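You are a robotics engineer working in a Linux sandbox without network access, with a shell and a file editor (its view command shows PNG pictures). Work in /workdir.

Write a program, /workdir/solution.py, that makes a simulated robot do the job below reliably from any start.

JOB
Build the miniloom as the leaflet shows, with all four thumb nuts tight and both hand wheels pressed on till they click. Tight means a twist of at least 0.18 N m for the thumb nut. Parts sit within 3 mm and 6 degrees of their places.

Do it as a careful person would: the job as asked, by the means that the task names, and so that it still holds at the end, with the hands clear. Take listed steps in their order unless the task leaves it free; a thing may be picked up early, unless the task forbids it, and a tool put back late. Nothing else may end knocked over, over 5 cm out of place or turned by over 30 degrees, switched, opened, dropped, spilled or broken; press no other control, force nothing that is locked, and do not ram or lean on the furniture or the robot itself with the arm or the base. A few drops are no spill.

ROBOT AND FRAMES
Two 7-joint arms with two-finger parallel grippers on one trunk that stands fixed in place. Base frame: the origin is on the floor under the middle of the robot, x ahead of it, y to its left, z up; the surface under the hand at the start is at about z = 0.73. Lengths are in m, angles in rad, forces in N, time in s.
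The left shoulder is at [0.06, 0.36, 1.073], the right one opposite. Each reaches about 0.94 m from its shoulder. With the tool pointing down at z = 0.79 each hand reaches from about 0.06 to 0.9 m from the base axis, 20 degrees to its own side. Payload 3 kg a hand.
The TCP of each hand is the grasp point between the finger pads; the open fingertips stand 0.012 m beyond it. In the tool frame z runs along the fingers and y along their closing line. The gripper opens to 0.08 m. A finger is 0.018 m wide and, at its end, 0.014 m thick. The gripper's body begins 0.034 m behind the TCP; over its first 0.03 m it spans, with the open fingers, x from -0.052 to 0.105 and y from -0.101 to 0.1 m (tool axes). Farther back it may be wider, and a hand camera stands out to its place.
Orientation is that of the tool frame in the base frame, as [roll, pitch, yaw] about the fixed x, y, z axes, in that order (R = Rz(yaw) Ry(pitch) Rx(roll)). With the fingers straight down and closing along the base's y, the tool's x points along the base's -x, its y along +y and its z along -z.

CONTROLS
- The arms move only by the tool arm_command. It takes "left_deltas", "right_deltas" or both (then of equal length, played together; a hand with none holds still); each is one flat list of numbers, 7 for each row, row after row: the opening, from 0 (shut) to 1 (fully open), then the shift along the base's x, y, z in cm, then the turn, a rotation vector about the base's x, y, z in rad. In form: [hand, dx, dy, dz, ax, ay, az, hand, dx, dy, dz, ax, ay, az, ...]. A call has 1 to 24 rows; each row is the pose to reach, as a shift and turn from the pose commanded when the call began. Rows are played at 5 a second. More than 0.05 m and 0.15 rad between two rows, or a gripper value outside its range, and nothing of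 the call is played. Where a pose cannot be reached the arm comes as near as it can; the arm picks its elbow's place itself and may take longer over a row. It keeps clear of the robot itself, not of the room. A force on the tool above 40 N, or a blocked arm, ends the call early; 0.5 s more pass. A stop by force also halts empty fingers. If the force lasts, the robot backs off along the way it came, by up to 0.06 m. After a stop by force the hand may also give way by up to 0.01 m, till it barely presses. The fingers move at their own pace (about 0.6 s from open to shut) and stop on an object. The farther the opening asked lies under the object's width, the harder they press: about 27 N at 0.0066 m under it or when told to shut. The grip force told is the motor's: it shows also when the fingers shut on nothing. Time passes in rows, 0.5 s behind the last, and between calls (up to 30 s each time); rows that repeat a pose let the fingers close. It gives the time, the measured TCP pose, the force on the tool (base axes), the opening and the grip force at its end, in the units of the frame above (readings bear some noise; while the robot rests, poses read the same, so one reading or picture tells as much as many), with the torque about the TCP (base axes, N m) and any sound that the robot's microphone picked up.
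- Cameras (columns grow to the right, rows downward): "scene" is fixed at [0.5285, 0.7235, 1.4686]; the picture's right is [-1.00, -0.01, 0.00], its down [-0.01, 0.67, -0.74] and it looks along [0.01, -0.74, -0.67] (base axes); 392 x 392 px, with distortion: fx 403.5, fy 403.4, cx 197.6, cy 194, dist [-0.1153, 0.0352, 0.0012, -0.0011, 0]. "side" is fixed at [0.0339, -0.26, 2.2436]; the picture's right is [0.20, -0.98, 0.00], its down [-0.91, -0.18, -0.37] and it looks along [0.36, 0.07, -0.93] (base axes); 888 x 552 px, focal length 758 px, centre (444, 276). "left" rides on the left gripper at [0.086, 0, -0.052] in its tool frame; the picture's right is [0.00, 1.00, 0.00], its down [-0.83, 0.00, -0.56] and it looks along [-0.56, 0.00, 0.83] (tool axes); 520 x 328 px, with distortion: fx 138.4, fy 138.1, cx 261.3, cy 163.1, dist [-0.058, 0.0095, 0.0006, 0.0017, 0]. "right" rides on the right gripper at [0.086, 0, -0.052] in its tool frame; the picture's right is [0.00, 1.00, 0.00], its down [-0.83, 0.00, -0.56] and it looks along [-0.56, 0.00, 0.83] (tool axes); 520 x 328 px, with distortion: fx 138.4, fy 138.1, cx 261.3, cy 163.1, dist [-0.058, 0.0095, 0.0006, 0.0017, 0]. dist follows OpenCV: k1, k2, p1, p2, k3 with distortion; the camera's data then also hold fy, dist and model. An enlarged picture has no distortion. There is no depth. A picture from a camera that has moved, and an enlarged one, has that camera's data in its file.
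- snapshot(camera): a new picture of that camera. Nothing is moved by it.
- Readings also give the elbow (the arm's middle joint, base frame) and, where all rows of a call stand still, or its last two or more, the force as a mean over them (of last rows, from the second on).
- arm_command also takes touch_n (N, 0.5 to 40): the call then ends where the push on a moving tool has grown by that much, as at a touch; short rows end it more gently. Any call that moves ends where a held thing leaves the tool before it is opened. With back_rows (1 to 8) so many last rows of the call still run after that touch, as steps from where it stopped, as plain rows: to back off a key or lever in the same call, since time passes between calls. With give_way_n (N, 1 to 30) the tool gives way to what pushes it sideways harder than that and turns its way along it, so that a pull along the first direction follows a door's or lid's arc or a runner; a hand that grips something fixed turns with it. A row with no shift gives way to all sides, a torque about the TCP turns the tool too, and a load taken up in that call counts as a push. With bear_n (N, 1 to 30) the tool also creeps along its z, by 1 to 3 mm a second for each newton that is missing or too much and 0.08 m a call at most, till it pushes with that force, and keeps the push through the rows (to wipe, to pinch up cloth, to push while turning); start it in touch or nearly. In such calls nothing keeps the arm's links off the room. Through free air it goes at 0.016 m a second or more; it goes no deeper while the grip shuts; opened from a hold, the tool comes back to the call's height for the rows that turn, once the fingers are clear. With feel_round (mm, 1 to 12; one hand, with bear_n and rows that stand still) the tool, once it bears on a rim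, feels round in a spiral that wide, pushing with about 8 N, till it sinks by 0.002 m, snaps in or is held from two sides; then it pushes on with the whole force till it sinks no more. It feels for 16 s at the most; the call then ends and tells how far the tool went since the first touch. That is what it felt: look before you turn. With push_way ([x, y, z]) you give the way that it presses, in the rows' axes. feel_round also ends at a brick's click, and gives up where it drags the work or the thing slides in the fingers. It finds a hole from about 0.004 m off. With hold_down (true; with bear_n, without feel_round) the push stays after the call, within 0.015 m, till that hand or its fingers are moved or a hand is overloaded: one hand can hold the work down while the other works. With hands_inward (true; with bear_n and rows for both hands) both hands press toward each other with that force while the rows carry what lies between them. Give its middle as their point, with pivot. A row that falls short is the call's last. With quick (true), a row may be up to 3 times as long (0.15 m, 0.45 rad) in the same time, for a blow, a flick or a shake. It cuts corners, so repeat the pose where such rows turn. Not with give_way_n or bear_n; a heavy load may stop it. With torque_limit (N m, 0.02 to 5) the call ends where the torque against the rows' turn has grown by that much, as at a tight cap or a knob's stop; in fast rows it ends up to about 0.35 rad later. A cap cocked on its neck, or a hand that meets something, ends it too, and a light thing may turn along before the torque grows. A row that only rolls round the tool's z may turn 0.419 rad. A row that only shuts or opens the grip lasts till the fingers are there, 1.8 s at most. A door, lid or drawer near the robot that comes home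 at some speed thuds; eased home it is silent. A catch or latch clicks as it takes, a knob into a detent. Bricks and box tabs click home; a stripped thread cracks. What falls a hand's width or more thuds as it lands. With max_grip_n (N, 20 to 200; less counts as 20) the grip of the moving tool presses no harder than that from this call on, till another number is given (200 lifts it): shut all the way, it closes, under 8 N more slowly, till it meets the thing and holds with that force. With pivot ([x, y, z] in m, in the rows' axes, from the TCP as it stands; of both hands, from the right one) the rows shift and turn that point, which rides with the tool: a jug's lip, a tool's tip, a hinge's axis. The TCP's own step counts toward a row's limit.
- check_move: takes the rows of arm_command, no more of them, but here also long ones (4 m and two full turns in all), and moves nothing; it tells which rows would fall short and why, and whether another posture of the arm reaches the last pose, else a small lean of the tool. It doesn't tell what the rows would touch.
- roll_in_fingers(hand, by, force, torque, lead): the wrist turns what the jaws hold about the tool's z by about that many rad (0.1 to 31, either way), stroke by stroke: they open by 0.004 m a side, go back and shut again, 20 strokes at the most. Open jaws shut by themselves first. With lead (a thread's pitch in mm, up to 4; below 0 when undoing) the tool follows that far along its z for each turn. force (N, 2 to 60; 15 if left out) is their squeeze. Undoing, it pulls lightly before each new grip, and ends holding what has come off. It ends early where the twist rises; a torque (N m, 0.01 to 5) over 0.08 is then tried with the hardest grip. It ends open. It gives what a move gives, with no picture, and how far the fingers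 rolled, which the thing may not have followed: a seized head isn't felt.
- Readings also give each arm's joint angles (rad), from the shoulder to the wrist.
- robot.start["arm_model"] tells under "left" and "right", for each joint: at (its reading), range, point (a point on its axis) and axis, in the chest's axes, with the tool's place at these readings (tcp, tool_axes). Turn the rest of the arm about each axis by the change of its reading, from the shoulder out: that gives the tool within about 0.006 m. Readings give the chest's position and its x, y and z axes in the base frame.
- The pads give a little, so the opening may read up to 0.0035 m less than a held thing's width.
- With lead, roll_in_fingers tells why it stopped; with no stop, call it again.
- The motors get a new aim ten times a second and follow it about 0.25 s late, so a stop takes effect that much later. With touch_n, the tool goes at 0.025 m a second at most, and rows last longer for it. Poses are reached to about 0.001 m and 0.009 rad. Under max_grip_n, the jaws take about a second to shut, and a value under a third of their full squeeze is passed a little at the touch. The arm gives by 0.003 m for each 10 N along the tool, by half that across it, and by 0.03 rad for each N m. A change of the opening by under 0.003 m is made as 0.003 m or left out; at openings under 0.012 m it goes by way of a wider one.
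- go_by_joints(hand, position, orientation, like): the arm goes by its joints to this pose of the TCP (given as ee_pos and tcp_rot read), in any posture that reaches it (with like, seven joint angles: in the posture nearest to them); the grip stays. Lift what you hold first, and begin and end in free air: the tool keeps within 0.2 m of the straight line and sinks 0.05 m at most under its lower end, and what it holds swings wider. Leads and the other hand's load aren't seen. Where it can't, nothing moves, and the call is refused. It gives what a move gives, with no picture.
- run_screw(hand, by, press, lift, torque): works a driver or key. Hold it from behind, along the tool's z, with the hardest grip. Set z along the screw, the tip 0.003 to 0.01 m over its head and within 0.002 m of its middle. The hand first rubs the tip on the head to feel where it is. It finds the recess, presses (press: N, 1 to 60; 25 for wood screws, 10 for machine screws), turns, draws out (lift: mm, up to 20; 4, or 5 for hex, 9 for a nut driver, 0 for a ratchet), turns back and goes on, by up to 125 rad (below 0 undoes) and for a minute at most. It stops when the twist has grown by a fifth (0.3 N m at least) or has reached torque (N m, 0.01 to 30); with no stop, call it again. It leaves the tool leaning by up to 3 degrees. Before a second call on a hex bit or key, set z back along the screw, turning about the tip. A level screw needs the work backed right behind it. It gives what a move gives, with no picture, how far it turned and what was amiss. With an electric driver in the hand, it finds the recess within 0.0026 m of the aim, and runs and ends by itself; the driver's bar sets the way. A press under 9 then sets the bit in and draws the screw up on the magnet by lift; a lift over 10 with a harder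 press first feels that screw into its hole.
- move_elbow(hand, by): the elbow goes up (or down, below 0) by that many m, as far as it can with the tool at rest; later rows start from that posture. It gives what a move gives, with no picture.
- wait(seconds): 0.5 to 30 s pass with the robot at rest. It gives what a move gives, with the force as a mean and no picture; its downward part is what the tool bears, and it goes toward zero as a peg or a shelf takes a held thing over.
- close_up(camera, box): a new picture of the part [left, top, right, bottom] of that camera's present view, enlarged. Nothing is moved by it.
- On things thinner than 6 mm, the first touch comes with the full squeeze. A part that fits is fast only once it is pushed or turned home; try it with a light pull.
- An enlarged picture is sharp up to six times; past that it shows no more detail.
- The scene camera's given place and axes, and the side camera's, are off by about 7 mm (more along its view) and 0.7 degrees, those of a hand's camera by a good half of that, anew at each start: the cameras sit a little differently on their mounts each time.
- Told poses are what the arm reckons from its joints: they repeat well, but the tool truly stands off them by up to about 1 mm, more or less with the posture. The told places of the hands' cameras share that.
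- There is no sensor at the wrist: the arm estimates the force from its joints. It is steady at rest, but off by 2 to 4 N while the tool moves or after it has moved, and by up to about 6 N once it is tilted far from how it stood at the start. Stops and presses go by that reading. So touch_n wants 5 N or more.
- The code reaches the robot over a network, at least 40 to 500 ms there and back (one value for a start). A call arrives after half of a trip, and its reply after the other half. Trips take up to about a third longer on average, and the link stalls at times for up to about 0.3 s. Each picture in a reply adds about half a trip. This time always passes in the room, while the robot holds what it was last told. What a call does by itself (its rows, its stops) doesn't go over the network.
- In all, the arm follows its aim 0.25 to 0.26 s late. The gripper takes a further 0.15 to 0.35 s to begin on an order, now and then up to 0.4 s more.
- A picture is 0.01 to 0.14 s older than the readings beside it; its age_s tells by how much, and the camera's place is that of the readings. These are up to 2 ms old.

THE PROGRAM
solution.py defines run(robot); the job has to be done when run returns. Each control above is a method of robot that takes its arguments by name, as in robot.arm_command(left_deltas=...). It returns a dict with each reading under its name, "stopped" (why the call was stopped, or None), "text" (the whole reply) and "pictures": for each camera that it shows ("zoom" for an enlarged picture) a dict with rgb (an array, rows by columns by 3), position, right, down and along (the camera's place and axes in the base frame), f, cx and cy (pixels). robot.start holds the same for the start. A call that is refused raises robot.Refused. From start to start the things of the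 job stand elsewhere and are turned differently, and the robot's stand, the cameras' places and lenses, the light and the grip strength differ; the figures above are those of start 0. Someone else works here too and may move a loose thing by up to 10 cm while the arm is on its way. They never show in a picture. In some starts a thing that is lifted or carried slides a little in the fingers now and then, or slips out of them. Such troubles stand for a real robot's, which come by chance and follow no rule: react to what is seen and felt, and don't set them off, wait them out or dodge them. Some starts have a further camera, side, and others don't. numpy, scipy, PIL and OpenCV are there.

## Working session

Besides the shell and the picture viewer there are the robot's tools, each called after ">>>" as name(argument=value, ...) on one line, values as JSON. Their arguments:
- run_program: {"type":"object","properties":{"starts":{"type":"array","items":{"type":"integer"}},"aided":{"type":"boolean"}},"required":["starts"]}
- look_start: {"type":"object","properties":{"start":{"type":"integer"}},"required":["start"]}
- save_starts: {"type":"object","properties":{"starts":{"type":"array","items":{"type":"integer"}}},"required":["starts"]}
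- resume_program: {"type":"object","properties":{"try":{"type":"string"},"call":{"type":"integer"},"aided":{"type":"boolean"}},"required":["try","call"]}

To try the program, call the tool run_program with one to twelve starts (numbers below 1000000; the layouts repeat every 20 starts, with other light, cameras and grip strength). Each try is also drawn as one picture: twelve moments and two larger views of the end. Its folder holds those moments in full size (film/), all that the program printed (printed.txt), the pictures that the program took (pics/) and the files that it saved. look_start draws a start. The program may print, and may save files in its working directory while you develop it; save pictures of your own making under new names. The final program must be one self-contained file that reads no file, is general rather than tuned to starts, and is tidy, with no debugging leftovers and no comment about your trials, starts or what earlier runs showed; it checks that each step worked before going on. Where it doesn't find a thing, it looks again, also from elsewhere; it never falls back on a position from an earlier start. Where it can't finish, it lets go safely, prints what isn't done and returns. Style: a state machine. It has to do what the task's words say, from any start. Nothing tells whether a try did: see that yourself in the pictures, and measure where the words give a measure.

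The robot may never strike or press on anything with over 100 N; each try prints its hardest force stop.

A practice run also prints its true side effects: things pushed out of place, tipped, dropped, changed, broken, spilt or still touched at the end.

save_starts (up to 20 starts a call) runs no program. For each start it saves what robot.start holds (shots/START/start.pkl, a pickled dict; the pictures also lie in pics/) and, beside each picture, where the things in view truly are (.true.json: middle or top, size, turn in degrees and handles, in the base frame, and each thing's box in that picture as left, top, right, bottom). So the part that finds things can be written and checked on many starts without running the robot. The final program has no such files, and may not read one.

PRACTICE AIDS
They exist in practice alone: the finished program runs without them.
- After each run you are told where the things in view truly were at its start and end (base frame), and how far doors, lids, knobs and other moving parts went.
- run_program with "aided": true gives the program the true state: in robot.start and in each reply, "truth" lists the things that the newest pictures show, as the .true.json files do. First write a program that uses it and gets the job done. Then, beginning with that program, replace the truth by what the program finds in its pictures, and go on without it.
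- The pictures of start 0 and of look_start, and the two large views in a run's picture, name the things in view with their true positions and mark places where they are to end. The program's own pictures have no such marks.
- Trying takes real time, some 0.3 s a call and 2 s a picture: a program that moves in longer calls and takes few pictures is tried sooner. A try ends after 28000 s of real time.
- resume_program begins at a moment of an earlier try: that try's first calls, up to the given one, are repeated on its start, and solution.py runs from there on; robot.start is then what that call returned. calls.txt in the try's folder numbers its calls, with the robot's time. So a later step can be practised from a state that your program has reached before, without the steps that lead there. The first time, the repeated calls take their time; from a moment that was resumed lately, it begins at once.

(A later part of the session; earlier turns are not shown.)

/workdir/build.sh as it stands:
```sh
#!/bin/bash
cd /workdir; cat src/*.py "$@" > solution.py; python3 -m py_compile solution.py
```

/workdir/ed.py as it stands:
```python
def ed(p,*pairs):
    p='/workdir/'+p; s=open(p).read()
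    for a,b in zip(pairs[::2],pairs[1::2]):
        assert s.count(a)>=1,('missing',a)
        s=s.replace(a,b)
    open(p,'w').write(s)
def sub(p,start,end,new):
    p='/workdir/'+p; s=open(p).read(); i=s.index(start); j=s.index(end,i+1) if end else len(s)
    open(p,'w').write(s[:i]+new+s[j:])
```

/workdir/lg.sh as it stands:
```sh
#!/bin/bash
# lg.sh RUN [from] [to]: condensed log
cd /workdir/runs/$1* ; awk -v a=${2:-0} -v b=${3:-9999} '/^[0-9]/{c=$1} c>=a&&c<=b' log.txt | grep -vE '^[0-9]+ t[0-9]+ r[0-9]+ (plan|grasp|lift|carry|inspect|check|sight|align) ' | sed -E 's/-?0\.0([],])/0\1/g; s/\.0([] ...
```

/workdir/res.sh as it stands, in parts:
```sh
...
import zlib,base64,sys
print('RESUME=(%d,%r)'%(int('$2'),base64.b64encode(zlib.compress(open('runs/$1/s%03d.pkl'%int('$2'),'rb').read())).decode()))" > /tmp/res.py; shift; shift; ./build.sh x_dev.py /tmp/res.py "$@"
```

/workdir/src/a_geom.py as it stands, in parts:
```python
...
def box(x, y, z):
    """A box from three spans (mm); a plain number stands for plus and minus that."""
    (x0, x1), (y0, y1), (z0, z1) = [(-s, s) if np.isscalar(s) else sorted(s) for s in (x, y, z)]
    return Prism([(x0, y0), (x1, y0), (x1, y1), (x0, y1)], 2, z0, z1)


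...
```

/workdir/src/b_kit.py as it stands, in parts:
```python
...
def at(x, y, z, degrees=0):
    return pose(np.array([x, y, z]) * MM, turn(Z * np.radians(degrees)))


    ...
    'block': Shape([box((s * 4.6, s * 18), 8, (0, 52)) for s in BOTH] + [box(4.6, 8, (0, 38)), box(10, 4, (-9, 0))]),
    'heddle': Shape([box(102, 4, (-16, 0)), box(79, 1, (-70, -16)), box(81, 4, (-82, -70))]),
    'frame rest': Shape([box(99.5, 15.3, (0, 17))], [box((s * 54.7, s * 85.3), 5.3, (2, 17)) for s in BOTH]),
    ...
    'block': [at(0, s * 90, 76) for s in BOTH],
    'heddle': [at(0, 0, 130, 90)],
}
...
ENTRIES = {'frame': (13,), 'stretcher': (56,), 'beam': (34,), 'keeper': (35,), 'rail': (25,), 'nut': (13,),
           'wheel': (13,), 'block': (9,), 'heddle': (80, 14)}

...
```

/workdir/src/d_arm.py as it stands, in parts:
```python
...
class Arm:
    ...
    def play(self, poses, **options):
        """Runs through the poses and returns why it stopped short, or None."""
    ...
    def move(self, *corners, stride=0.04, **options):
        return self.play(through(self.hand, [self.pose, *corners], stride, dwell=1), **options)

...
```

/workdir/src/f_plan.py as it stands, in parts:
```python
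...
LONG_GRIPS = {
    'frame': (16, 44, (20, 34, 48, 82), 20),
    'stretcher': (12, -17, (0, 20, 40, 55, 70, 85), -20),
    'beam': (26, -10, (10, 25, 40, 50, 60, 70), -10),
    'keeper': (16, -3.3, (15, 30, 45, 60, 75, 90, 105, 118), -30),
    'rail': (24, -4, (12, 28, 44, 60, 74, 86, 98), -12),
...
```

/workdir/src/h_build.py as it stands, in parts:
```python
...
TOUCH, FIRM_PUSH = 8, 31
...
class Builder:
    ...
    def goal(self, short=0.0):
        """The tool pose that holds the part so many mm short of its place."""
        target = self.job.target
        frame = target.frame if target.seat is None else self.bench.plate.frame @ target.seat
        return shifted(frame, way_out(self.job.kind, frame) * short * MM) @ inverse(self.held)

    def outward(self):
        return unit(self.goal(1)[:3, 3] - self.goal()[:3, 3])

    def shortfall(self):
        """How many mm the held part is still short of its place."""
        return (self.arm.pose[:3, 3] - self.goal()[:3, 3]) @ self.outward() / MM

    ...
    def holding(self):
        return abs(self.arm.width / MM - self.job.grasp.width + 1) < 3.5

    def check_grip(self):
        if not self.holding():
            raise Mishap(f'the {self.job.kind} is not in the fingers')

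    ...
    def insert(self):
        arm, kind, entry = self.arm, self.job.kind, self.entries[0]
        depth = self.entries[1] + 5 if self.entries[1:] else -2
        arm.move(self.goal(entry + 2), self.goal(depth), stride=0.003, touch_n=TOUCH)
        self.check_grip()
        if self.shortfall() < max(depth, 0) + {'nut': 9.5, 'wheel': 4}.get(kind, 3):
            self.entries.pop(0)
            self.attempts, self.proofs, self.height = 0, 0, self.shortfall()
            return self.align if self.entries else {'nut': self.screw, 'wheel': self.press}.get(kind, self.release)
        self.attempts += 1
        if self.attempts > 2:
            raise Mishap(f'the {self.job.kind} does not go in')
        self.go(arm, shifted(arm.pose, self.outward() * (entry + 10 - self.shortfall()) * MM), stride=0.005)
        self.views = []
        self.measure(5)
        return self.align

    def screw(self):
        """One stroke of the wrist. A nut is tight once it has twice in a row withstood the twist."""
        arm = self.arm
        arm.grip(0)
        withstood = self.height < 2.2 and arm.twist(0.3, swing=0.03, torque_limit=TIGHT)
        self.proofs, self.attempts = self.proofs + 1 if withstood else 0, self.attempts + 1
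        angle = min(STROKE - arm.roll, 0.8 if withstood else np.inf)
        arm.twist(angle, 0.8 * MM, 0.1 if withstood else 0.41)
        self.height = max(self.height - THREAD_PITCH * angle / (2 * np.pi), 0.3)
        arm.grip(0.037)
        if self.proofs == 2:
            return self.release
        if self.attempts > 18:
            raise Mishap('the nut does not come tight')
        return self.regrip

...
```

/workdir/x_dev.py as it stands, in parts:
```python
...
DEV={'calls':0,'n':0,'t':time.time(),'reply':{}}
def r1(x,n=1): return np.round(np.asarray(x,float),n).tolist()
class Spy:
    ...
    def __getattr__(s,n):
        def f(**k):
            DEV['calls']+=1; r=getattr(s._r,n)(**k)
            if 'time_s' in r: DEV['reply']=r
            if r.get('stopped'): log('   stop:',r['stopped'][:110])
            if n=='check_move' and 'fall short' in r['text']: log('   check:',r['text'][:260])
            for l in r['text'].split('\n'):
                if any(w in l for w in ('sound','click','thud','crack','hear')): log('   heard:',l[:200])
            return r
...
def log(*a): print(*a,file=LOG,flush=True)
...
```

View /tmp/v.jpg

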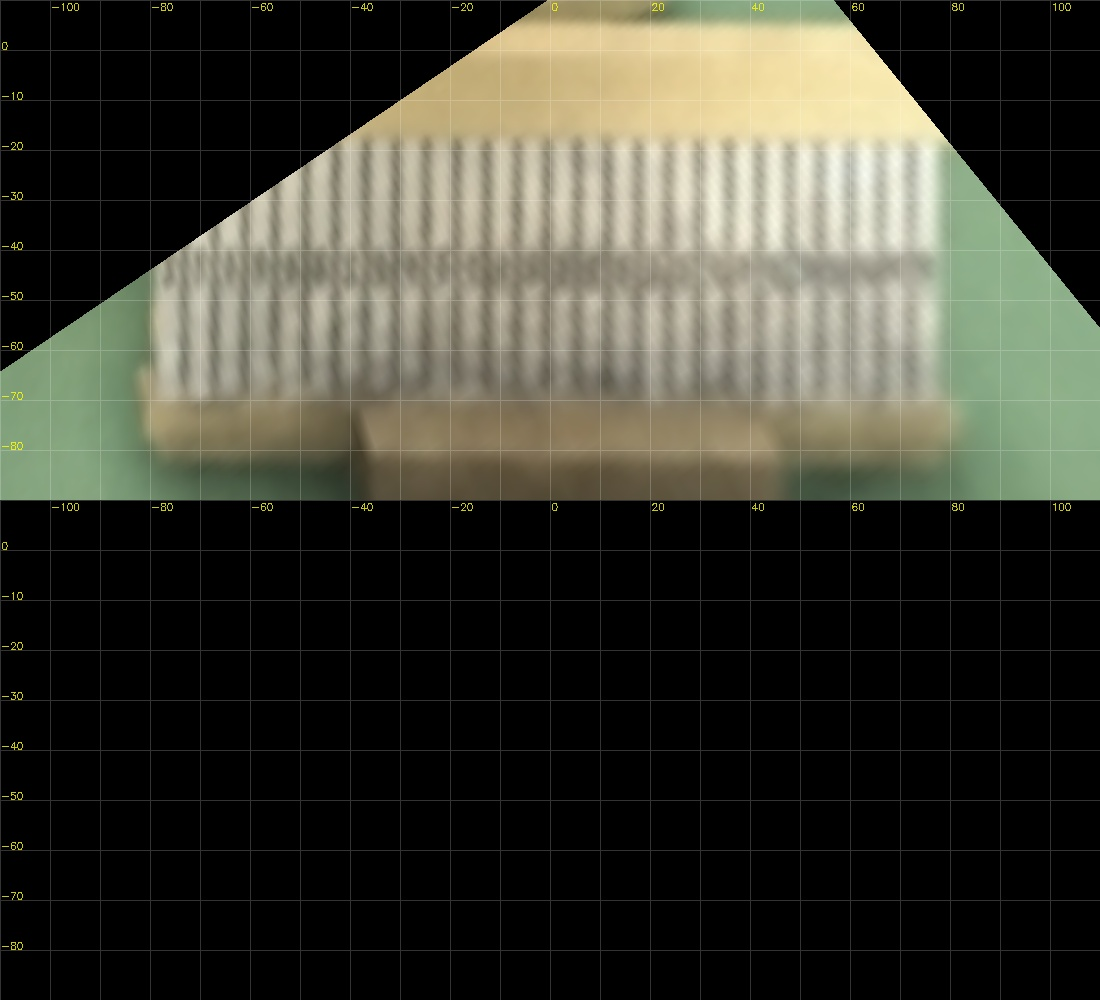

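```bash
cd /workdir && python3 - <<'E'
from ed import *
ed('src/b_kit.py',"box(102, 4, (-16, 0)), box(79, 1, (-70, -16))","box(102, 4, (-18, 0)), box(79, 1, (-70, -18))","at(0, 0, 130, 90)","at(0, 0, 132, 90)","'heddle': (80, 14)","'heddle': (78, 14)")
ed('src/h_build.py',
"""        arm.move(self.goal(entry + 2), self.goal(depth), stride=0.003, touch_n=TOUCH)
        self.check_grip()
        if self.shortfall() < max(depth, 0) + {'nut': 9.5, 'wheel': 4}.get(kind, 3):
""","""        enough = max(depth, 0) + {'nut': 9.5, 'wheel': 4}.get(kind, 3)
        arm.move(self.goal(entry + 2.5), stride=0.003, touch_n=TOUCH)
        arm.move(self.goal(entry + 2), self.goal(depth), stride=0.003, touch_n=TOUCH)
        if self.shortfall() > enough and kind not in LONG_GRIPS and self.holding():
            arm.play([arm.pose] * 3, bear_n=TOUCH, feel_round=3, push_way=(-self.outward()).tolist())
        self.check_grip()
        if self.shortfall() < enough:
""",
"withstood = self.height < 2.2 and","withstood = (self.height < 2.8 or self.attempts > 8) and")
ed('x_dev.py',"""            if n=='check_move'""","""            if 'feel_round' in k: log('   feel:',' | '.join(l for l in r['text'].split('\\n') if not l.startswith(('left','right_','time_s','chest','right joints')))[:400])
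            if r.get('stopped') and DEV['B'].held is not None: log('      at',r1((np.array(r[DEV['B'].arm.hand+'_ee_pos'])-DEV['B'].goal()[:3,3])*1e3))
            if n=='check_move'""")
E
./build.sh x_dev.py
```

```text
(no output)
```

>>> run_program(starts=[20,21,22,23,24,25,26,27,28,30,31,32])

```text
start 20: the program ran to its end; ended at 116 s after 47 calls; force stops 0; side effects: none; picture: runs/019_start20/film.png
truly, at the start (base frame, m): side frame middle [0.68, 0.045, 0.79], turned -90.0 degrees; keeper strip middle [0.691, 0.093, 0.735], turned -87.0 degrees; cross rail middle [0.703, 0.141, 0.736], turned 1.0 degrees; loom beam middle [0.703, 0.22, 0.743], turned -97.0 degrees; heddle block middle [0.602, 0.313, 0.76], turned -46.0 degrees; side frame middle [0.68, -0.315, 0.79], turned -90.0 degrees; keeper strip middle [0.657, -0.39, 0.735], turned 79.0 degrees; cross rail middle [0.753, -0.667, 0.736], turned 151.0 degrees; loom beam middle [0.679, -0.474, 0.743], turned -101.0 degrees; heddle block middle [0.505, -0.468, 0.76], turned 53.0 degrees; stretcher middle [0.68, 0.268, 0.747], turned 0.0 degrees; small heddle middle [0.68, -0.538, 0.773], turned 0.0 degrees; thumb nut middle [0.473, -0.066, 0.736], turned -161.0 degrees; thumb nut middle [0.481, -0.122, 0.736], turned -179.0 degrees; hand wheel middle [0.5, 0.24, 0.761], turned 90.0 degrees; thumb nut middle [0.498, -0.61, 0.736], turned -148.0 degrees
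truly, at the end (base frame, m): side frame middle [0.68, 0.045, 0.79], turned -90.0 degrees; keeper strip middle [0.691, 0.093, 0.735], turned -87.0 degrees; cross rail middle [0.703, 0.141, 0.736], turned 1.0 degrees; loom beam middle [0.703, 0.22, 0.743], turned -97.0 degrees; heddle block middle [0.602, 0.313, 0.76], turned -46.0 degrees; side frame middle [0.68, -0.315, 0.79], turned -90.0 degrees; keeper strip middle [0.657, -0.39, 0.735], turned 79.0 degrees; cross rail middle [0.753, -0.667, 0.736], turned 151.0 degrees; loom beam middle [0.679, -0.474, 0.743], turned -101.0 degrees; heddle block middle [0.505, -0.468, 0.76], turned 53.0 degrees; stretcher middle [0.68, 0.268, 0.747], turned 0.0 degrees; small heddle middle [0.68, -0.538, 0.773], turned 0.0 degrees; thumb nut middle [0.473, -0.066, 0.736], turned -161.0 degrees; thumb nut middle [0.481, -0.122, 0.736], turned -179.0 degrees; hand wheel middle [0.5, 0.24, 0.761], turned 90.0 degrees; thumb nut middle [0.498, -0.61, 0.736], turned -148.0 degrees
calibrate: no way leads there
search: the arm fell short
search: the arm fell short
search: the arm fell short
not fitted: ['frame', 'frame', 'stretcher', 'beam', 'beam', 'keeper', 'keeper', 'rail', 'rail', 'nut', 'nut', 'nut', 'nut', 'wheel', 'wheel', 'block', 'block', 'heddle']

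start 21: the program ran to its end; ended at 1342 s after 636 calls; force stops 0; side effects: none; picture: runs/019_start21/film.png
truly, at the start (base frame, m): side frame middle [0.63, 0.145, 0.79], turned -90.0 degrees; keeper strip middle [0.674, 0.423, 0.735], turned 103.0 degrees; cross rail middle [0.727, 0.193, 0.736], turned -2.0 degrees; loom beam middle [0.68, 0.305, 0.743], turned -90.0 degrees; heddle block middle [0.604, 0.108, 0.76], turned -84.0 degrees; side frame middle [0.63, -0.215, 0.79], turned -90.0 degrees; keeper strip middle [0.61, -0.271, 0.735], turned -88.0 degrees; cross rail middle [0.687, -0.542, 0.736], turned -29.0 degrees; loom beam middle [0.658, -0.36, 0.743], turned -75.0 degrees; heddle block middle [0.437, -0.498, 0.76], turned 160.0 degrees; stretcher middle [0.63, 0.368, 0.747], turned 0.0 degrees; small heddle middle [0.63, -0.438, 0.773], turned 0.0 degrees; thumb nut middle [0.501, 0.328, 0.736], turned 81.0 degrees; thumb nut middle [0.511, 0.407, 0.736], turned 59.0 degrees; hand wheel middle [0.45, 0.34, 0.761], turned 90.0 degrees; thumb nut middle [0.497, -0.578, 0.736], turned -83.0 degrees
truly, at the end (base frame, m): side frame middle [0.608, 0.056, 0.794], turned 89.0 degrees; keeper strip middle [0.608, 0.055, 0.821], turned -91.0 degrees; cross rail middle [0.499, -0.033, 0.832], turned 89.0 degrees; loom beam middle [0.542, -0.04, 0.795], turned -1.0 degrees; heddle block middle [0.604, 0.108, 0.76], turned -84.0 degrees; side frame middle [0.606, -0.124, 0.794], turned -91.0 degrees; keeper strip middle [0.606, -0.124, 0.821], turned -91.0 degrees; cross rail middle [0.714, -0.035, 0.832], turned -91.0 degrees; loom beam middle [0.671, -0.041, 0.795], turned -1.0 degrees; heddle block middle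 [0.437, -0.498, 0.76], turned 160.0 degrees; stretcher middle [0.607, -0.034, 0.775], turned 89.0 degrees; small heddle middle [0.63, -0.438, 0.773], turned 0.0 degrees; thumb nut middle [0.5, 0.057, 0.844], turned -25.0 degrees; thumb nut middle [0.716, 0.054, 0.844], turned -46.0 degrees; hand wheel middle [0.45, 0.34, 0.761], turned 90.0 degrees; thumb nut middle [0.498, -0.123, 0.844], turned 90.0 degrees
screw: the nut does not come tight
not fitted: ['nut', 'nut', 'wheel', 'wheel', 'block', 'block', 'heddle']

start 22: the program ran to its end; ended at 291 s after 137 calls; force stops 0; side effects: sl frame1 is still touched; picture: runs/019_start22/film.png
truly, at the start (base frame, m): side frame middle [0.53, 0.045, 0.79], turned -90.0 degrees; keeper strip middle [0.508, 0.103, 0.735], turned -83.0 degrees; cross rail middle [0.592, 0.158, 0.736], turned -1.0 degrees; loom beam middle [0.5, 0.217, 0.743], turned -88.0 degrees; heddle block middle [0.388, 0.3, 0.76], turned -155.0 degrees; side frame middle [0.53, -0.315, 0.79], turned -90.0 degrees; keeper strip middle [0.442, -0.361, 0.735], turned -89.0 degrees; cross rail middle [0.485, -0.419, 0.736], turned 174.0 degrees; loom beam middle [0.524, -0.48, 0.743], turned -90.0 degrees; heddle block middle [0.343, -0.152, 0.76], turned 164.0 degrees; stretcher middle [0.53, 0.268, 0.747], turned 0.0 degrees; small heddle middle [0.53, -0.538, 0.773], turned 0.0 degrees; thumb nut middle [0.319, 0.113, 0.736], turned -13.0 degrees; thumb nut middle [0.332, -0.038, 0.736], turned -44.0 degrees; hand wheel middle [0.35, 0.24, 0.761], turned 90.0 degrees; thumb nut middle [0.688, -0.433, 0.736], turned -17.0 degrees
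truly, at the end (base frame, m): side frame middle [0.53, 0.045, 0.79], turned -90.0 degrees; keeper strip middle [0.508, 0.103, 0.735], turned -83.0 degrees; cross rail middle [0.592, 0.158, 0.736], turned -1.0 degrees; loom beam middle [0.5, 0.217, 0.743], turned -88.0 degrees; heddle block middle [0.388, 0.3, 0.76], turned -155.0 degrees; side frame middle [0.506, -0.224, 0.806], turned -90.0 degrees; keeper strip middle [0.442, -0.361, 0.735], turned -89.0 degrees; cross rail middle [0.485, -0.419, 0.736], turned 174.0 degrees; loom beam middle [0.524, -0.48, 0.743], turned -90.0 degrees; heddle block middle [0.343, -0.152, 0.76], turned 164.0 degrees; stretcher middle [0.53, 0.268, 0.747], turned 0.0 degrees; small heddle middle [0.53, -0.538, 0.773], turned 0.0 degrees; thumb nut middle [0.319, 0.113, 0.736], turned -13.0 degrees; thumb nut middle [0.332, -0.038, 0.736], turned -44.0 degrees; hand wheel middle [0.35, 0.24, 0.761], turned 90.0 degrees; thumb nut middle [0.688, -0.433, 0.736], turned -17.0 degrees
insert: the frame does not go in

start 23: the program ran to its end; ended at 1091 s after 536 calls; force stops 0; side effects: sl nut2 is still touched; picture: runs/019_start23/film.png
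truly, at the start (base frame, m): side frame middle [0.43, 0.245, 0.79], turned -90.0 degrees; keeper strip middle [0.423, 0.294, 0.735], turned -88.0 degrees; cross rail middle [0.42, 0.349, 0.736], turned 2.0 degrees; loom beam middle [0.524, 0.418, 0.743], turned -87.0 degrees; heddle block middle [0.229, 0.077, 0.76], turned -54.0 degrees; side frame middle [0.43, -0.115, 0.79], turned -90.0 degrees; keeper strip middle [0.389, -0.168, 0.735], turned -91.0 degrees; cross rail middle [0.383, -0.217, 0.736], turned -7.0 degrees; loom beam middle [0.524, -0.287, 0.743], turned -90.0 degrees; heddle block middle [0.245, -0.237, 0.76], turned -139.0 degrees; stretcher middle [0.43, 0.468, 0.747], turned 0.0 degrees; small heddle middle [0.43, -0.338, 0.773], turned 0.0 degrees; thumb nut middle [0.226, 0.2, 0.736], turned 171.0 degrees; thumb nut middle [0.26, 0.314, 0.736], turned 122.0 degrees; hand wheel middle [0.25, 0.44, 0.761], turned 90.0 degrees; thumb nut middle [0.326, -0.284, 0.736], turned 105.0 degrees
truly, at the end (base frame, m): side frame middle [0.406, 0.156, 0.794], turned -90.0 degrees; keeper strip middle [0.405, 0.155, 0.821], turned 90.0 degrees; cross rail middle [0.298, 0.066, 0.832], turned -90.0 degrees; loom beam middle [0.34, 0.059, 0.795], turned 0.0 degrees; heddle block middle [0.212, 0.074, 0.76], turned 0.0 degrees; side frame middle [0.405, -0.024, 0.794], turned -90.0 degrees; keeper strip middle [0.405, -0.025, 0.821], turned 90.0 degrees; cross rail middle [0.513, 0.065, 0.832], turned 90.0 degrees; loom beam middle [0.47, 0.058, 0.795], turned 0.0 degrees; heddle block middle [0.245, -0.237, 0.76], turned -139.0 degrees; stretcher middle [0.405, 0.065, 0.775], turned -90.0 degrees; small heddle middle [0.43, -0.338, 0.773],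 turned 0.0 degrees; thumb nut middle [0.298, 0.156, 0.844], turned -109.0 degrees; thumb nut middle [0.513, -0.025, 0.844], turned 68.0 degrees; hand wheel middle [0.25, 0.44, 0.761], turned 90.0 degrees; thumb nut middle [0.327, -0.284, 0.805], turned 106.0 degrees
carry: stopped in row 5 (right hand): the arm was blocked (arm near the robot's body); the commanded pose is now the measured one

start 24: the program ran to its end; ended at 289 s after 121 calls; force stops 0; side effects: sl frame0 is still touched; picture: runs/019_start24/film.png
truly, at the start (base frame, m): side frame middle [0.58, 0.145, 0.79], turned -90.0 degrees; keeper strip middle [0.593, 0.102, 0.735], turned -92.0 degrees; cross rail middle [0.691, 0.254, 0.736], turned -6.0 degrees; loom beam middle [0.552, 0.32, 0.743], turned -95.0 degrees; heddle block middle [0.375, 0.055, 0.76], turned 108.0 degrees; side frame middle [0.58, -0.215, 0.79], turned -90.0 degrees; keeper strip middle [0.583, -0.275, 0.735], turned -82.0 degrees; cross rail middle [0.572, -0.334, 0.736], turned 0.0 degrees; loom beam middle [0.603, -0.39, 0.743], turned -85.0 degrees; heddle block middle [0.375, -0.139, 0.76], turned -28.0 degrees; stretcher middle [0.58, 0.368, 0.747], turned 0.0 degrees; small heddle middle [0.58, -0.438, 0.773], turned 0.0 degrees; thumb nut middle [0.743, 0.173, 0.736], turned 102.0 degrees; thumb nut middle [0.445, 0.401, 0.736], turned 167.0 degrees; hand wheel middle [0.4, 0.34, 0.761], turned 90.0 degrees; thumb nut middle [0.376, 0.01, 0.736], turned 68.0 degrees
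truly, at the end (base frame, m): side frame middle [0.556, -0.085, 0.828], turned -90.0 degrees; keeper strip middle [0.593, 0.102, 0.735], turned -92.0 degrees; cross rail middle [0.691, 0.254, 0.736], turned -6.0 degrees; loom beam middle [0.552, 0.32, 0.743], turned -95.0 degrees; heddle block middle [0.375, 0.055, 0.76], turned 108.0 degrees; side frame middle [0.58, -0.215, 0.79], turned -90.0 degrees; keeper strip middle [0.583, -0.275, 0.735], turned -82.0 degrees; cross rail middle [0.572, -0.334, 0.736], turned 0.0 degrees; loom beam middle [0.603, -0.39, 0.743], turned -85.0 degrees; heddle block middle [0.375, -0.139, 0.76], turned -28.0 degrees; stretcher middle [0.58, 0.368, 0.747], turned 0.0 degrees; small heddle middle [0.58, -0.438, 0.773], turned 0.0 degrees; thumb nut middle [0.743, 0.173, 0.736], turned 102.0 degrees; thumb nut middle [0.445, 0.401, 0.736], turned 167.0 degrees; hand wheel middle [0.4, 0.34, 0.761], turned 90.0 degrees; thumb nut middle [0.376, 0.01, 0.736], turned 68.0 degrees
align: the arm fell short

start 25: the program ran to its end; ended at 107 s after 52 calls; force stops 0; side effects: none; picture: runs/019_start25/film.png
truly, at the start (base frame, m): side frame middle [0.68, 0.095, 0.79], turned -90.0 degrees; keeper strip middle [0.631, 0.149, 0.735], turned -91.0 degrees; cross rail middle [0.707, 0.193, 0.736], turned 0.0 degrees; loom beam middle [0.689, 0.266, 0.743], turned -92.0 degrees; heddle block middle [0.469, -0.102, 0.76], turned 28.0 degrees; side frame middle [0.68, -0.265, 0.79], turned -90.0 degrees; keeper strip middle [0.68, -0.32, 0.735], turned -90.0 degrees; cross rail middle [0.66, -0.359, 0.736], turned -1.0 degrees; loom beam middle [0.647, -0.424, 0.743], turned -91.0 degrees; heddle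 block middle [0.485, -0.335, 0.76], turned -156.0 degrees; stretcher middle [0.641, 0.348, 0.745], turned -2.0 degrees; small heddle middle [0.68, -0.488, 0.773], turned 0.0 degrees; thumb nut middle [0.502, 0.345, 0.736], turned -152.0 degrees; thumb nut middle [0.473, 0.21, 0.736], turned 110.0 degrees; hand wheel middle [0.5, 0.29, 0.761], turned 90.0 degrees; thumb nut middle [0.625, -0.591, 0.736], turned -114.0 degrees
truly, at the end (base frame, m): side frame middle [0.68, 0.095, 0.79], turned -90.0 degrees; keeper strip middle [0.631, 0.149, 0.735], turned -91.0 degrees; cross rail middle [0.707, 0.193, 0.736], turned 0.0 degrees; loom beam middle [0.689, 0.266, 0.743], turned -92.0 degrees; heddle block middle [0.469, -0.102, 0.76], turned 28.0 degrees; side frame middle [0.68, -0.265, 0.79], turned -90.0 degrees; keeper strip middle [0.68, -0.32, 0.735], turned -90.0 degrees; cross rail middle [0.66, -0.359, 0.736], turned -1.0 degrees; loom beam middle [0.647, -0.424, 0.743], turned -91.0 degrees; heddle block middle [0.485, -0.335, 0.76], turned -156.0 degrees; stretcher middle [0.641, 0.348, 0.745], turned -2.0 degrees; small heddle middle [0.68, -0.488, 0.773], turned 0.0 degrees; thumb nut middle [0.502, 0.345, 0.736], turned -152.0 degrees; thumb nut middle [0.473, 0.21, 0.736], turned 110.0 degrees; hand wheel middle [0.5, 0.29, 0.761], turned 90.0 degrees; thumb nut middle [0.625, -0.591, 0.736], turned -114.0 degrees
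calibrate: no way leads there
search: the arm fell short
search: the arm fell short
search: the arm fell short
not fitted: ['frame', 'frame', 'stretcher', 'beam', 'beam', 'keeper', 'keeper', 'rail', 'rail', 'nut', 'nut', 'nut', 'nut', 'wheel', 'wheel', 'block', 'block', 'heddle']
finish: the arm fell short
not fitted: ['frame', 'frame', 'stretcher', 'beam', 'beam', 'keeper', 'keeper', 'rail', 'rail', 'nut', 'nut', 'nut', 'nut', 'wheel', 'wheel', 'block', 'block', 'heddle']
finish: the arm fell short
not fitted: ['frame', 'frame', 'stretcher', 'beam', 'beam', 'keeper', 'keeper', 'rail', 'rail', 'nut', 'nut', 'nut', 'nut', 'wheel', 'wheel', 'block', 'block', 'heddle']

start 26: the program ran to its end; ended at 466 s after 244 calls; force stops 0; side effects: sl rail0 is still touched; picture: runs/019_start26/film.png
truly, at the start (base frame, m): side frame middle [0.58, 0.145, 0.79], turned -90.0 degrees; keeper strip middle [0.543, 0.203, 0.735], turned -89.0 degrees; cross rail middle [0.59, 0.249, 0.736], turned 4.0 degrees; loom beam middle [0.626, 0.31, 0.743], turned -95.0 degrees; heddle block middle [0.384, 0.075, 0.76], turned 79.0 degrees; side frame middle [0.58, -0.215, 0.79], turned -90.0 degrees; keeper strip middle [0.695, -0.274, 0.735], turned 100.0 degrees; cross rail middle [0.548, -0.586, 0.736], turned 110.0 degrees; loom beam middle [0.532, -0.355, 0.743], turned -95.0 degrees; heddle block middle [0.376, -0.35, 0.76], turned 35.0 degrees; stretcher middle [0.58, 0.368, 0.747], turned 0.0 degrees; small heddle middle [0.58, -0.438, 0.773], turned 0.0 degrees; thumb nut middle [0.384, 0.396, 0.736], turned -128.0 degrees; thumb nut middle [0.411, 0.255, 0.736], turned -52.0 degrees; hand wheel middle [0.4, 0.34, 0.761], turned 90.0 degrees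; thumb nut middle [0.471, -0.27, 0.736], turned -162.0 degrees
truly, at the end (base frame, m): side frame middle [0.555, 0.055, 0.794], turned -90.0 degrees; keeper strip middle [0.555, 0.055, 0.821], turned 90.0 degrees; cross rail middle [0.665, -0.031, 0.863], turned -90.0 degrees; loom beam middle [0.49, -0.041, 0.795], turned 0.0 degrees; heddle block middle [0.384, 0.075, 0.76], turned 79.0 degrees; side frame middle [0.555, -0.125, 0.794], turned -90.0 degrees; keeper strip middle [0.556, -0.124, 0.821], turned 90.0 degrees; cross rail middle [0.448, -0.034, 0.832], turned -90.0 degrees; loom beam middle [0.62, -0.041, 0.795], turned 0.0 degrees; heddle block middle [0.376, -0.35, 0.76], turned 35.0 degrees; stretcher middle [0.556, -0.034, 0.775], turned -90.0 degrees; small heddle middle [0.58, -0.438, 0.773], turned 0.0 degrees; thumb nut middle [0.384, 0.396, 0.736], turned -128.0 degrees; thumb nut middle [0.411, 0.255, 0.736], turned -52.0 degrees; hand wheel middle [0.4, 0.34, 0.761], turned 90.0 degrees; thumb nut middle [0.471, -0.27, 0.736], turned -162.0 degrees
insert: the rail does not go in

start 27: the program ran to its end; ended at 276 s after 131 calls; force stops 0; side effects: none; picture: runs/019_start27/film.png
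truly, at the start (base frame, m): side frame middle [0.43, 0.145, 0.79], turned -90.0 degrees; keeper strip middle [0.508, 0.194, 0.735], turned 92.0 degrees; cross rail middle [0.435, 0.257, 0.736], turned 4.0 degrees; loom beam middle [0.469, 0.327, 0.743], turned -78.0 degrees; heddle block middle [0.25, 0.292, 0.76], turned -166.0 degrees; side frame middle [0.43, -0.215, 0.79], turned -90.0 degrees; keeper strip middle [0.4, -0.265, 0.735], turned -87.0 degrees; cross rail middle [0.413, -0.536, 0.736], turned 164.0 degrees; loom beam middle [0.438, -0.385, 0.743], turned -91.0 degrees; heddle block middle [0.393, -0.325, 0.76], turned 170.0 degrees; stretcher middle [0.473, 0.394, 0.745], turned 2.0 degrees; small heddle middle [0.43, -0.438, 0.773], turned 0.0 degrees; thumb nut middle [0.23, 0.075, 0.736], turned 68.0 degrees; thumb nut middle [0.305, 0.104, 0.736], turned -80.0 degrees; hand wheel middle [0.25, 0.34, 0.761], turned 90.0 degrees; thumb nut middle [0.215, -0.219, 0.736], turned 29.0 degrees
truly, at the end (base frame, m): side frame middle [0.43, 0.145, 0.79], turned -90.0 degrees; keeper strip middle [0.508, 0.194, 0.735], turned 92.0 degrees; cross rail middle [0.435, 0.257, 0.736], turned 4.0 degrees; loom beam middle [0.469, 0.327, 0.743], turned -78.0 degrees; heddle block middle [0.25, 0.292, 0.76], turned -166.0 degrees; side frame middle [0.43, -0.215, 0.79], turned -90.0 degrees; keeper strip middle [0.4, -0.265, 0.735], turned -87.0 degrees; cross rail middle [0.413, -0.536, 0.736], turned 164.0 degrees; loom beam middle [0.438, -0.385, 0.743], turned -91.0 degrees; heddle block middle [0.393, -0.325, 0.76], turned 170.0 degrees; stretcher middle [0.473, 0.394, 0.745], turned 2.0 degrees; small heddle middle [0.43, -0.438, 0.773],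 turned 0.0 degrees; thumb nut middle [0.23, 0.075, 0.736], turned 68.0 degrees; thumb nut middle [0.305, 0.104, 0.736], turned -80.0 degrees; hand wheel middle [0.25, 0.34, 0.761], turned 90.0 degrees; thumb nut middle [0.215, -0.219, 0.736], turned 29.0 degrees
not fitted: ['frame', 'frame', 'stretcher', 'beam', 'beam', 'keeper', 'keeper', 'rail', 'rail', 'nut', 'nut', 'nut', 'nut', 'wheel', 'wheel', 'block', 'block', 'heddle']

start 28: the program ran to its end; ended at 130 s after 69 calls; force stops 0; side effects: sl frame1 is still touched; picture: runs/019_start28/film.png
truly, at the start (base frame, m): side frame middle [0.58, 0.095, 0.79], turned -90.0 degrees; keeper strip middle [0.572, 0.148, 0.735], turned -90.0 degrees; cross rail middle [0.58, 0.202, 0.736], turned 0.0 degrees; loom beam middle [0.596, 0.257, 0.743], turned -84.0 degrees; heddle block middle [0.386, 0.02, 0.76], turned -49.0 degrees; side frame middle [0.58, -0.265, 0.79], turned -90.0 degrees; keeper strip middle [0.57, -0.312, 0.735], turned -91.0 degrees; cross rail middle [0.487, -0.366, 0.736], turned -3.0 degrees; loom beam middle [0.612, -0.436, 0.743], turned -86.0 degrees; heddle block middle [0.374, -0.192, 0.76], turned 34.0 degrees; stretcher middle [0.58, 0.318, 0.747], turned 0.0 degrees; small heddle middle [0.58, -0.488, 0.773], turned 0.0 degrees; thumb nut middle [0.369, -0.09, 0.736], turned 108.0 degrees; thumb nut middle [0.433, 0.201, 0.736], turned -39.0 degrees; hand wheel middle [0.4, 0.29, 0.761], turned 90.0 degrees; thumb nut middle [0.445, -0.428, 0.736], turned -98.0 degrees
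truly, at the end (base frame, m): side frame middle [0.58, 0.095, 0.79], turned -90.0 degrees; keeper strip middle [0.572, 0.148, 0.735], turned -90.0 degrees; cross rail middle [0.58, 0.202, 0.736], turned 0.0 degrees; loom beam middle [0.596, 0.257, 0.743], turned -84.0 degrees; heddle block middle [0.386, 0.02, 0.76], turned -49.0 degrees; side frame middle [0.556, -0.174, 0.806], turned -90.0 degrees; keeper strip middle [0.57, -0.312, 0.735], turned -91.0 degrees; cross rail middle [0.487, -0.366, 0.736], turned -3.0 degrees; loom beam middle [0.612, -0.436, 0.743], turned -86.0 degrees; heddle block middle [0.374, -0.192, 0.76], turned 34.0 degrees; stretcher middle [0.58, 0.318, 0.747], turned 0.0 degrees; small heddle middle [0.58, -0.488, 0.773], turned 0.0 degrees; thumb nut middle [0.369, -0.09, 0.736], turned 108.0 degrees; thumb nut middle [0.433, 0.201, 0.736], turned -39.0 degrees; hand wheel middle [0.4, 0.29, 0.761], turned 90.0 degrees; thumb nut middle [0.445, -0.428, 0.736], turned -98.0 degrees
insert: the frame does not go in

start 30: the program ran to its end; ended at 202 s after 91 calls; force stops 0; side effects: sl frame1 is still touched; picture: runs/019_start30/film.png
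truly, at the start (base frame, m): side frame middle [0.58, 0.145, 0.79], turned -90.0 degrees; keeper strip middle [0.583, 0.212, 0.735], turned -90.0 degrees; cross rail middle [0.615, 0.267, 0.736], turned 0.0 degrees; loom beam middle [0.552, 0.314, 0.743], turned -88.0 degrees; heddle block middle [0.379, -0.091, 0.76], turned 168.0 degrees; side frame middle [0.58, -0.215, 0.79], turned -90.0 degrees; keeper strip middle [0.675, -0.359, 0.735], turned -85.0 degrees; cross rail middle [0.536, -0.538, 0.736], turned 9.0 degrees; loom beam middle [0.577, -0.271, 0.743], turned -94.0 degrees; heddle block middle [0.367, 0.073, 0.76], turned -131.0 degrees; stretcher middle [0.58, 0.368, 0.747], turned 0.0 degrees; small heddle middle [0.58, -0.438, 0.773], turned 0.0 degrees; thumb nut middle [0.41, 0.225, 0.736], turned 123.0 degrees; thumb nut middle [0.541, 0.407, 0.736], turned -115.0 degrees; hand wheel middle [0.4, 0.34, 0.761], turned 90.0 degrees; thumb nut middle [0.413, -0.174, 0.736], turned -177.0 degrees
truly, at the end (base frame, m): side frame middle [0.58, 0.145, 0.79], turned -90.0 degrees; keeper strip middle [0.583, 0.212, 0.735], turned -90.0 degrees; cross rail middle [0.615, 0.267, 0.736], turned 0.0 degrees; loom beam middle [0.552, 0.314, 0.743], turned -88.0 degrees; heddle block middle [0.379, -0.091, 0.76], turned 168.0 degrees; side frame middle [0.556, -0.125, 0.806], turned -90.0 degrees; keeper strip middle [0.675, -0.359, 0.735], turned -85.0 degrees; cross rail middle [0.536, -0.538, 0.736], turned 9.0 degrees; loom beam middle [0.577, -0.271, 0.743], turned -94.0 degrees; heddle block middle [0.367, 0.073, 0.76], turned -131.0 degrees; stretcher middle [0.58, 0.368, 0.747], turned 0.0 degrees; small heddle middle [0.58, -0.438, 0.773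], turned 0.0 degrees; thumb nut middle [0.41, 0.225, 0.736], turned 123.0 degrees; thumb nut middle [0.541, 0.407, 0.736], turned -115.0 degrees; hand wheel middle [0.4, 0.34, 0.761], turned 90.0 degrees; thumb nut middle [0.413, -0.174, 0.736], turned -177.0 degrees
insert: the frame does not go in

start 31: the program ran to its end; ended at 133 s after 52 calls; force stops 0; side effects: none; picture: runs/019_start31/film.png
truly, at the start (base frame, m): side frame middle [0.68, 0.095, 0.79], turned -90.0 degrees; keeper strip middle [0.672, 0.149, 0.735], turned -88.0 degrees; cross rail middle [0.698, 0.195, 0.736], turned 0.0 degrees; loom beam middle [0.692, 0.267, 0.743], turned -88.0 degrees; heddle block middle [0.45, 0.378, 0.76], turned -12.0 degrees; side frame middle [0.68, -0.265, 0.79], turned -90.0 degrees; keeper strip middle [0.661, -0.311, 0.735], turned -94.0 degrees; cross rail middle [0.679, -0.357, 0.736], turned 0.0 degrees; loom beam middle [0.625, -0.4, 0.743], turned -90.0 degrees; heddle block middle [0.465, -0.179, 0.76], turned -48.0 degrees; stretcher middle [0.619, 0.359, 0.745], turned -159.0 degrees; small heddle middle [0.68, -0.488, 0.773], turned 0.0 degrees; thumb nut middle [0.479, -0.052, 0.736], turned 163.0 degrees; thumb nut middle [0.51, 0.211, 0.736], turned 45.0 degrees; hand wheel middle [0.5, 0.29, 0.761], turned 90.0 degrees; thumb nut middle [0.485, 0.041, 0.736], turned 14.0 degrees
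truly, at the end (base frame, m): side frame middle [0.68, 0.095, 0.79], turned -90.0 degrees; keeper strip middle [0.672, 0.149, 0.735], turned -88.0 degrees; cross rail middle [0.698, 0.195, 0.736], turned 0.0 degrees; loom beam middle [0.692, 0.267, 0.743], turned -88.0 degrees; heddle block middle [0.45, 0.378, 0.76], turned -12.0 degrees; side frame middle [0.68, -0.265, 0.79], turned -90.0 degrees; keeper strip middle [0.661, -0.311, 0.735], turned -94.0 degrees; cross rail middle [0.679, -0.357, 0.736], turned 0.0 degrees; loom beam middle [0.625, -0.4, 0.743], turned -90.0 degrees; heddle block middle [0.465, -0.179, 0.76], turned -48.0 degrees; stretcher middle [0.619, 0.359, 0.745], turned -159.0 degrees; small heddle middle [0.68, -0.488, 0.773], turned 0.0 degrees; thumb nut middle [0.479, -0.052, 0.736], turned 163.0 degrees; thumb nut middle [0.51, 0.211, 0.736], turned 45.0 degrees; hand wheel middle [0.5, 0.29, 0.761], turned 90.0 degrees; thumb nut middle [0.485, 0.041, 0.736], turned 14.0 degrees
calibrate: no way leads there
search: the arm fell short
search: the arm fell short
search: the arm fell short
not fitted: ['frame', 'frame', 'stretcher', 'beam', 'beam', 'keeper', 'keeper', 'rail', 'rail', 'nut', 'nut', 'nut', 'nut', 'wheel', 'wheel', 'block', 'block', 'heddle']
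finish: the arm fell short
not fitted: ['frame', 'frame', 'stretcher', 'beam', 'beam', 'keeper', 'keeper', 'rail', 'rail', 'nut', 'nut', 'nut', 'nut', 'wheel', 'wheel', 'block', 'block', 'heddle']
finish: the arm fell short
not fitted: ['frame', 'frame', 'stretcher', 'beam', 'beam', 'keeper', 'keeper', 'rail', 'rail', 'nut', 'nut', 'nut', 'nut', 'wheel', 'wheel', 'block', 'block', 'heddle']

start 32: the program ran to its end; ended at 352 s after 166 calls; force stops 0; side effects: none; picture: runs/019_start32/film.png
truly, at the start (base frame, m): side frame middle [0.58, 0.095, 0.79], turned -90.0 degrees; keeper strip middle [0.559, 0.06, 0.735], turned 91.0 degrees; cross rail middle [0.613, 0.17, 0.736], turned -2.0 degrees; loom beam middle [0.602, 0.26, 0.743], turned -86.0 degrees; heddle block middle [0.378, -0.124, 0.76], turned -59.0 degrees; side frame middle [0.58, -0.265, 0.79], turned -90.0 degrees; keeper strip middle [0.477, -0.323, 0.735], turned -86.0 degrees; cross rail middle [0.601, -0.376, 0.736], turned -3.0 degrees; loom beam middle [0.572, -0.431, 0.743], turned -92.0 degrees; heddle block middle [0.446, -0.627, 0.76], turned -92.0 degrees; stretcher middle [0.58, 0.318, 0.747], turned 0.0 degrees; small heddle middle [0.58, -0.488, 0.773], turned 0.0 degrees; thumb nut middle [0.389, 0.341, 0.736], turned 172.0 degrees; thumb nut middle [0.407, 0.214, 0.736], turned -112.0 degrees; hand wheel middle [0.4, 0.29, 0.761], turned 90.0 degrees; thumb nut middle [0.594, -0.571, 0.736], turned 2.0 degrees
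truly, at the end (base frame, m): side frame middle [0.555, -0.175, 0.794], turned -90.0 degrees; keeper strip middle [0.752, 0.093, 0.735], turned 0.0 degrees; cross rail middle [0.613, 0.17, 0.736], turned -2.0 degrees; loom beam middle [0.602, 0.26, 0.743], turned -86.0 degrees; heddle block middle [0.378, -0.124, 0.76], turned -59.0 degrees; side frame middle [0.58, -0.266, 0.79], turned -90.0 degrees; keeper strip middle [0.477, -0.323, 0.735], turned -86.0 degrees; cross rail middle [0.601, -0.376, 0.736], turned -3.0 degrees; loom beam middle [0.572, -0.431, 0.743], turned -92.0 degrees; heddle block middle [0.446, -0.627, 0.76], turned -92.0 degrees; stretcher middle [0.58, 0.318, 0.747], turned 0.0 degrees; small heddle middle [0.58, -0.488, 0.773], turned 0.0 degrees; thumb nut middle [0.389, 0.341, 0.736], turned 172.0 degrees; thumb nut middle [0.407, 0.214, 0.736], turned -112.0 degrees; hand wheel middle [0.4, 0.29, 0.761], turned 90.0 degrees; thumb nut middle [0.594, -0.571, 0.736], turned 2.0 degrees
sight: stopped in row 3 (right hand): the held thing left the tool; the commanded pose is now the measured one
not fitted: ['frame', 'stretcher', 'beam', 'beam', 'keeper', 'keeper', 'rail', 'rail', 'nut', 'nut', 'nut', 'nut', 'wheel', 'wheel', 'block', 'block', 'heddle']
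```

```bash
cd /workdir
for s in 20 21 22 23 24 25 26 27 28 30 31 32; do echo -n "$s: "; grep -E '^[0-9]' runs/019_start$s/log.txt | tail -1 | cut -c1-30; stat -c %y runs/019_start$s/printed.txt | cut -c12-19; done | paste - -; ./lg.sh 019_start28 | cut -c1-200; ./lg.sh 019_start30 60
```

```text
20: 46 t112 r137 finish 	14:17:55
21: 635 t1335 r2507 finish 	14:57:27
22: 137 t291 r285 recover 	14:20:25
23: 536 t1090 r1975 recover 	14:48:35
24: 121 t289 r279 recover 	14:20:32
25: 51 t103 r148 finish 	14:18:41
26: 244 t466 r527 recover 	14:24:57
27: 130 t270 r270 finish 	14:20:37
28: 69 t130 r164 recover 	14:18:38
30: 91 t201 r214 recover 	14:19:25
31: 51 t128 r155 finish 	14:18:48
32: 165 t344 r333 finish 	14:21:27
0 t0 r0 find_plate 
3 t7 r6 calibrate 
21 t44 r34 survey 
   found heddle[26 -404]0.78 frame[25 180]0.84 frame[25 -180]0.87 wheel[-156 378]0.77 wheel[-154 -392]0.64 beam[63 -351]0.76 beam[46 342]0.69 stretcher[24 403]0.65 keeper
42 t79 r115 approach == right frame mid 20 pitch 0 cost 0.6 from [25 -180 -4] to [0 -90 0] 
   locate frame 0.88 [0.1 0 0 0 0 -1.8]
   held [0.98 0.97] 147 [-0.2 -0.1 0 0 2.5 1.1]
   loom [0.96 0.81] 367 [0.3 -0.1 0.5 0.5 -2.5 -0.7]
   held [0.99 0.96] 124 [-0.5 0.1 -0.1 -0.3 -3.2 0.4]
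   loom [0.97 0.94] 415 [0.6 0.1 0.3 0.8 -1.9 1.3]
55 t115 r142 insert short 18.9 err [-0.1 -0.1 0 -2.6 6.6 -4.7] F [1.8 -2.6 1.2] w 16.0
   stop: stopped in row 6 (right hand): touch
      at [-0.4 0.1 11.5]
   held [0.99 0.97] 145 [-0.2 0 -0.1 -0.3 -1.6 0.2]
   loom [0.97 0.93] 205 [0.7 1.2 -0.2 -0.3 0 4.3]
   held [0.99 0.96] 125 [0.3 0 -0.2 -0.2 -1.3 0]
   loom [0.97 0.91] 384 [0.8 1.1 -0.1 0 -0.6 3.4]
61 t121 r152 insert short 18.0 err [-0.1 0.3 0 1 2.3 2] F [2.1 -1.1 1.1] w 16.0
   stop: stopped in row 5 (right hand): touch
      at [-0.2 0.7 13.5]
   held [0.99 0.97] 142 [-0.2 -0.1 0.2 -0.2 0.8 0]
   loom [0.95 0.86] 204 [0.8 1.2 0 0.1 -0.3 4.1]
   held [0.99 0.96] 123 [0 0 -0.2 0 -1.5 -0.8]
   loom [0.95 0.85] 391 [0.9 1.2 0 0.1 -0.6 4.1]
67 t127 r160 insert short 18.0 err [-0.1 -0.3 0 4.6 3.9 3] F [0.1 -2 2.2] w 16.0
   stop: stopped in row 6 (right hand): touch
      at [-0.6 -0.3 13]
69 t130 r164 recover 
64 t152 r167 approach == right frame mid 20 pitch 0 cost 0.6 from [26 -180 -4] to [0 -90 0] 
   locate frame 0.89 [-0.8 1.2 0.1 0 0 4.3]
   held [0.99 0.98] 143 [-0.7 -1.2 -0.4 -0.8 -1.2 -3.1]
   loom [0.96 0.83] 383 [-0.2 0.6 0.6 0.3 -3 3.8]
   held [0.97 0.95] 134 [-0.2 0 0 -0.4 -2.1 -0.3]
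   loom [0.98 0.94] 428 [0.4 0.9 0.2 0.3 -2.5 7.3]
77 t181 r190 insert short 18.5 err [-0.6 -0.7 0 -6.1 0.8 -5.9] F [0.5 -0.3 -1.2] w 16.0
   stop: stopped in row 5 (right hand): touch
      at [0.8 0.8 13.7]
   held [0.98 0.97] 147 [-0.2 0.1 0.2 -0.5 -2.3 0.9]
   loom [0.95 0.82] 211 [0.3 1.9 -0.2 -0.2 -0.7 10]
   held [0.99 0.96] 134 [-0.3 0 -0.1 -0.3 -1.7 -0.4]
   loom [0.98 0.94] 395 [0.4 1.4 0.1 -0.1 -2.3 8]
83 t189 r200 insert short 18.2 err [0.2 0.2 0 -7.5 7.6 1.8] F [0.5 -1.2 -0.7] w 16.0
   stop: stopped in row 5 (right hand): touch
      at [0.4 -0.6 13.6]
   held [0.97 0.96] 147 [-0.2 -0.1 0 -0.4 -4 0.7]
   loom [0.94 0.81] 210 [0.2 2.1 -0.3 -0.4 -0.7 10.1]
   held [0.99 0.96] 131 [0.3 -0.1 0 -0.3 -1.7 0]
   loom [0.94 0.8] 398 [0.4 1.9 -0.2 -0.5 -1.5 9]
89 t198 r210 insert short 17.6 err [0.5 0.7 0 -0.7 11.5 4.2] F [0.3 -1.2 -1.8] w 16.0
   stop: stopped in row 6 (right hand): touch
      at [-0.7 0.2 12.8]
91 t201 r214 recover 
```

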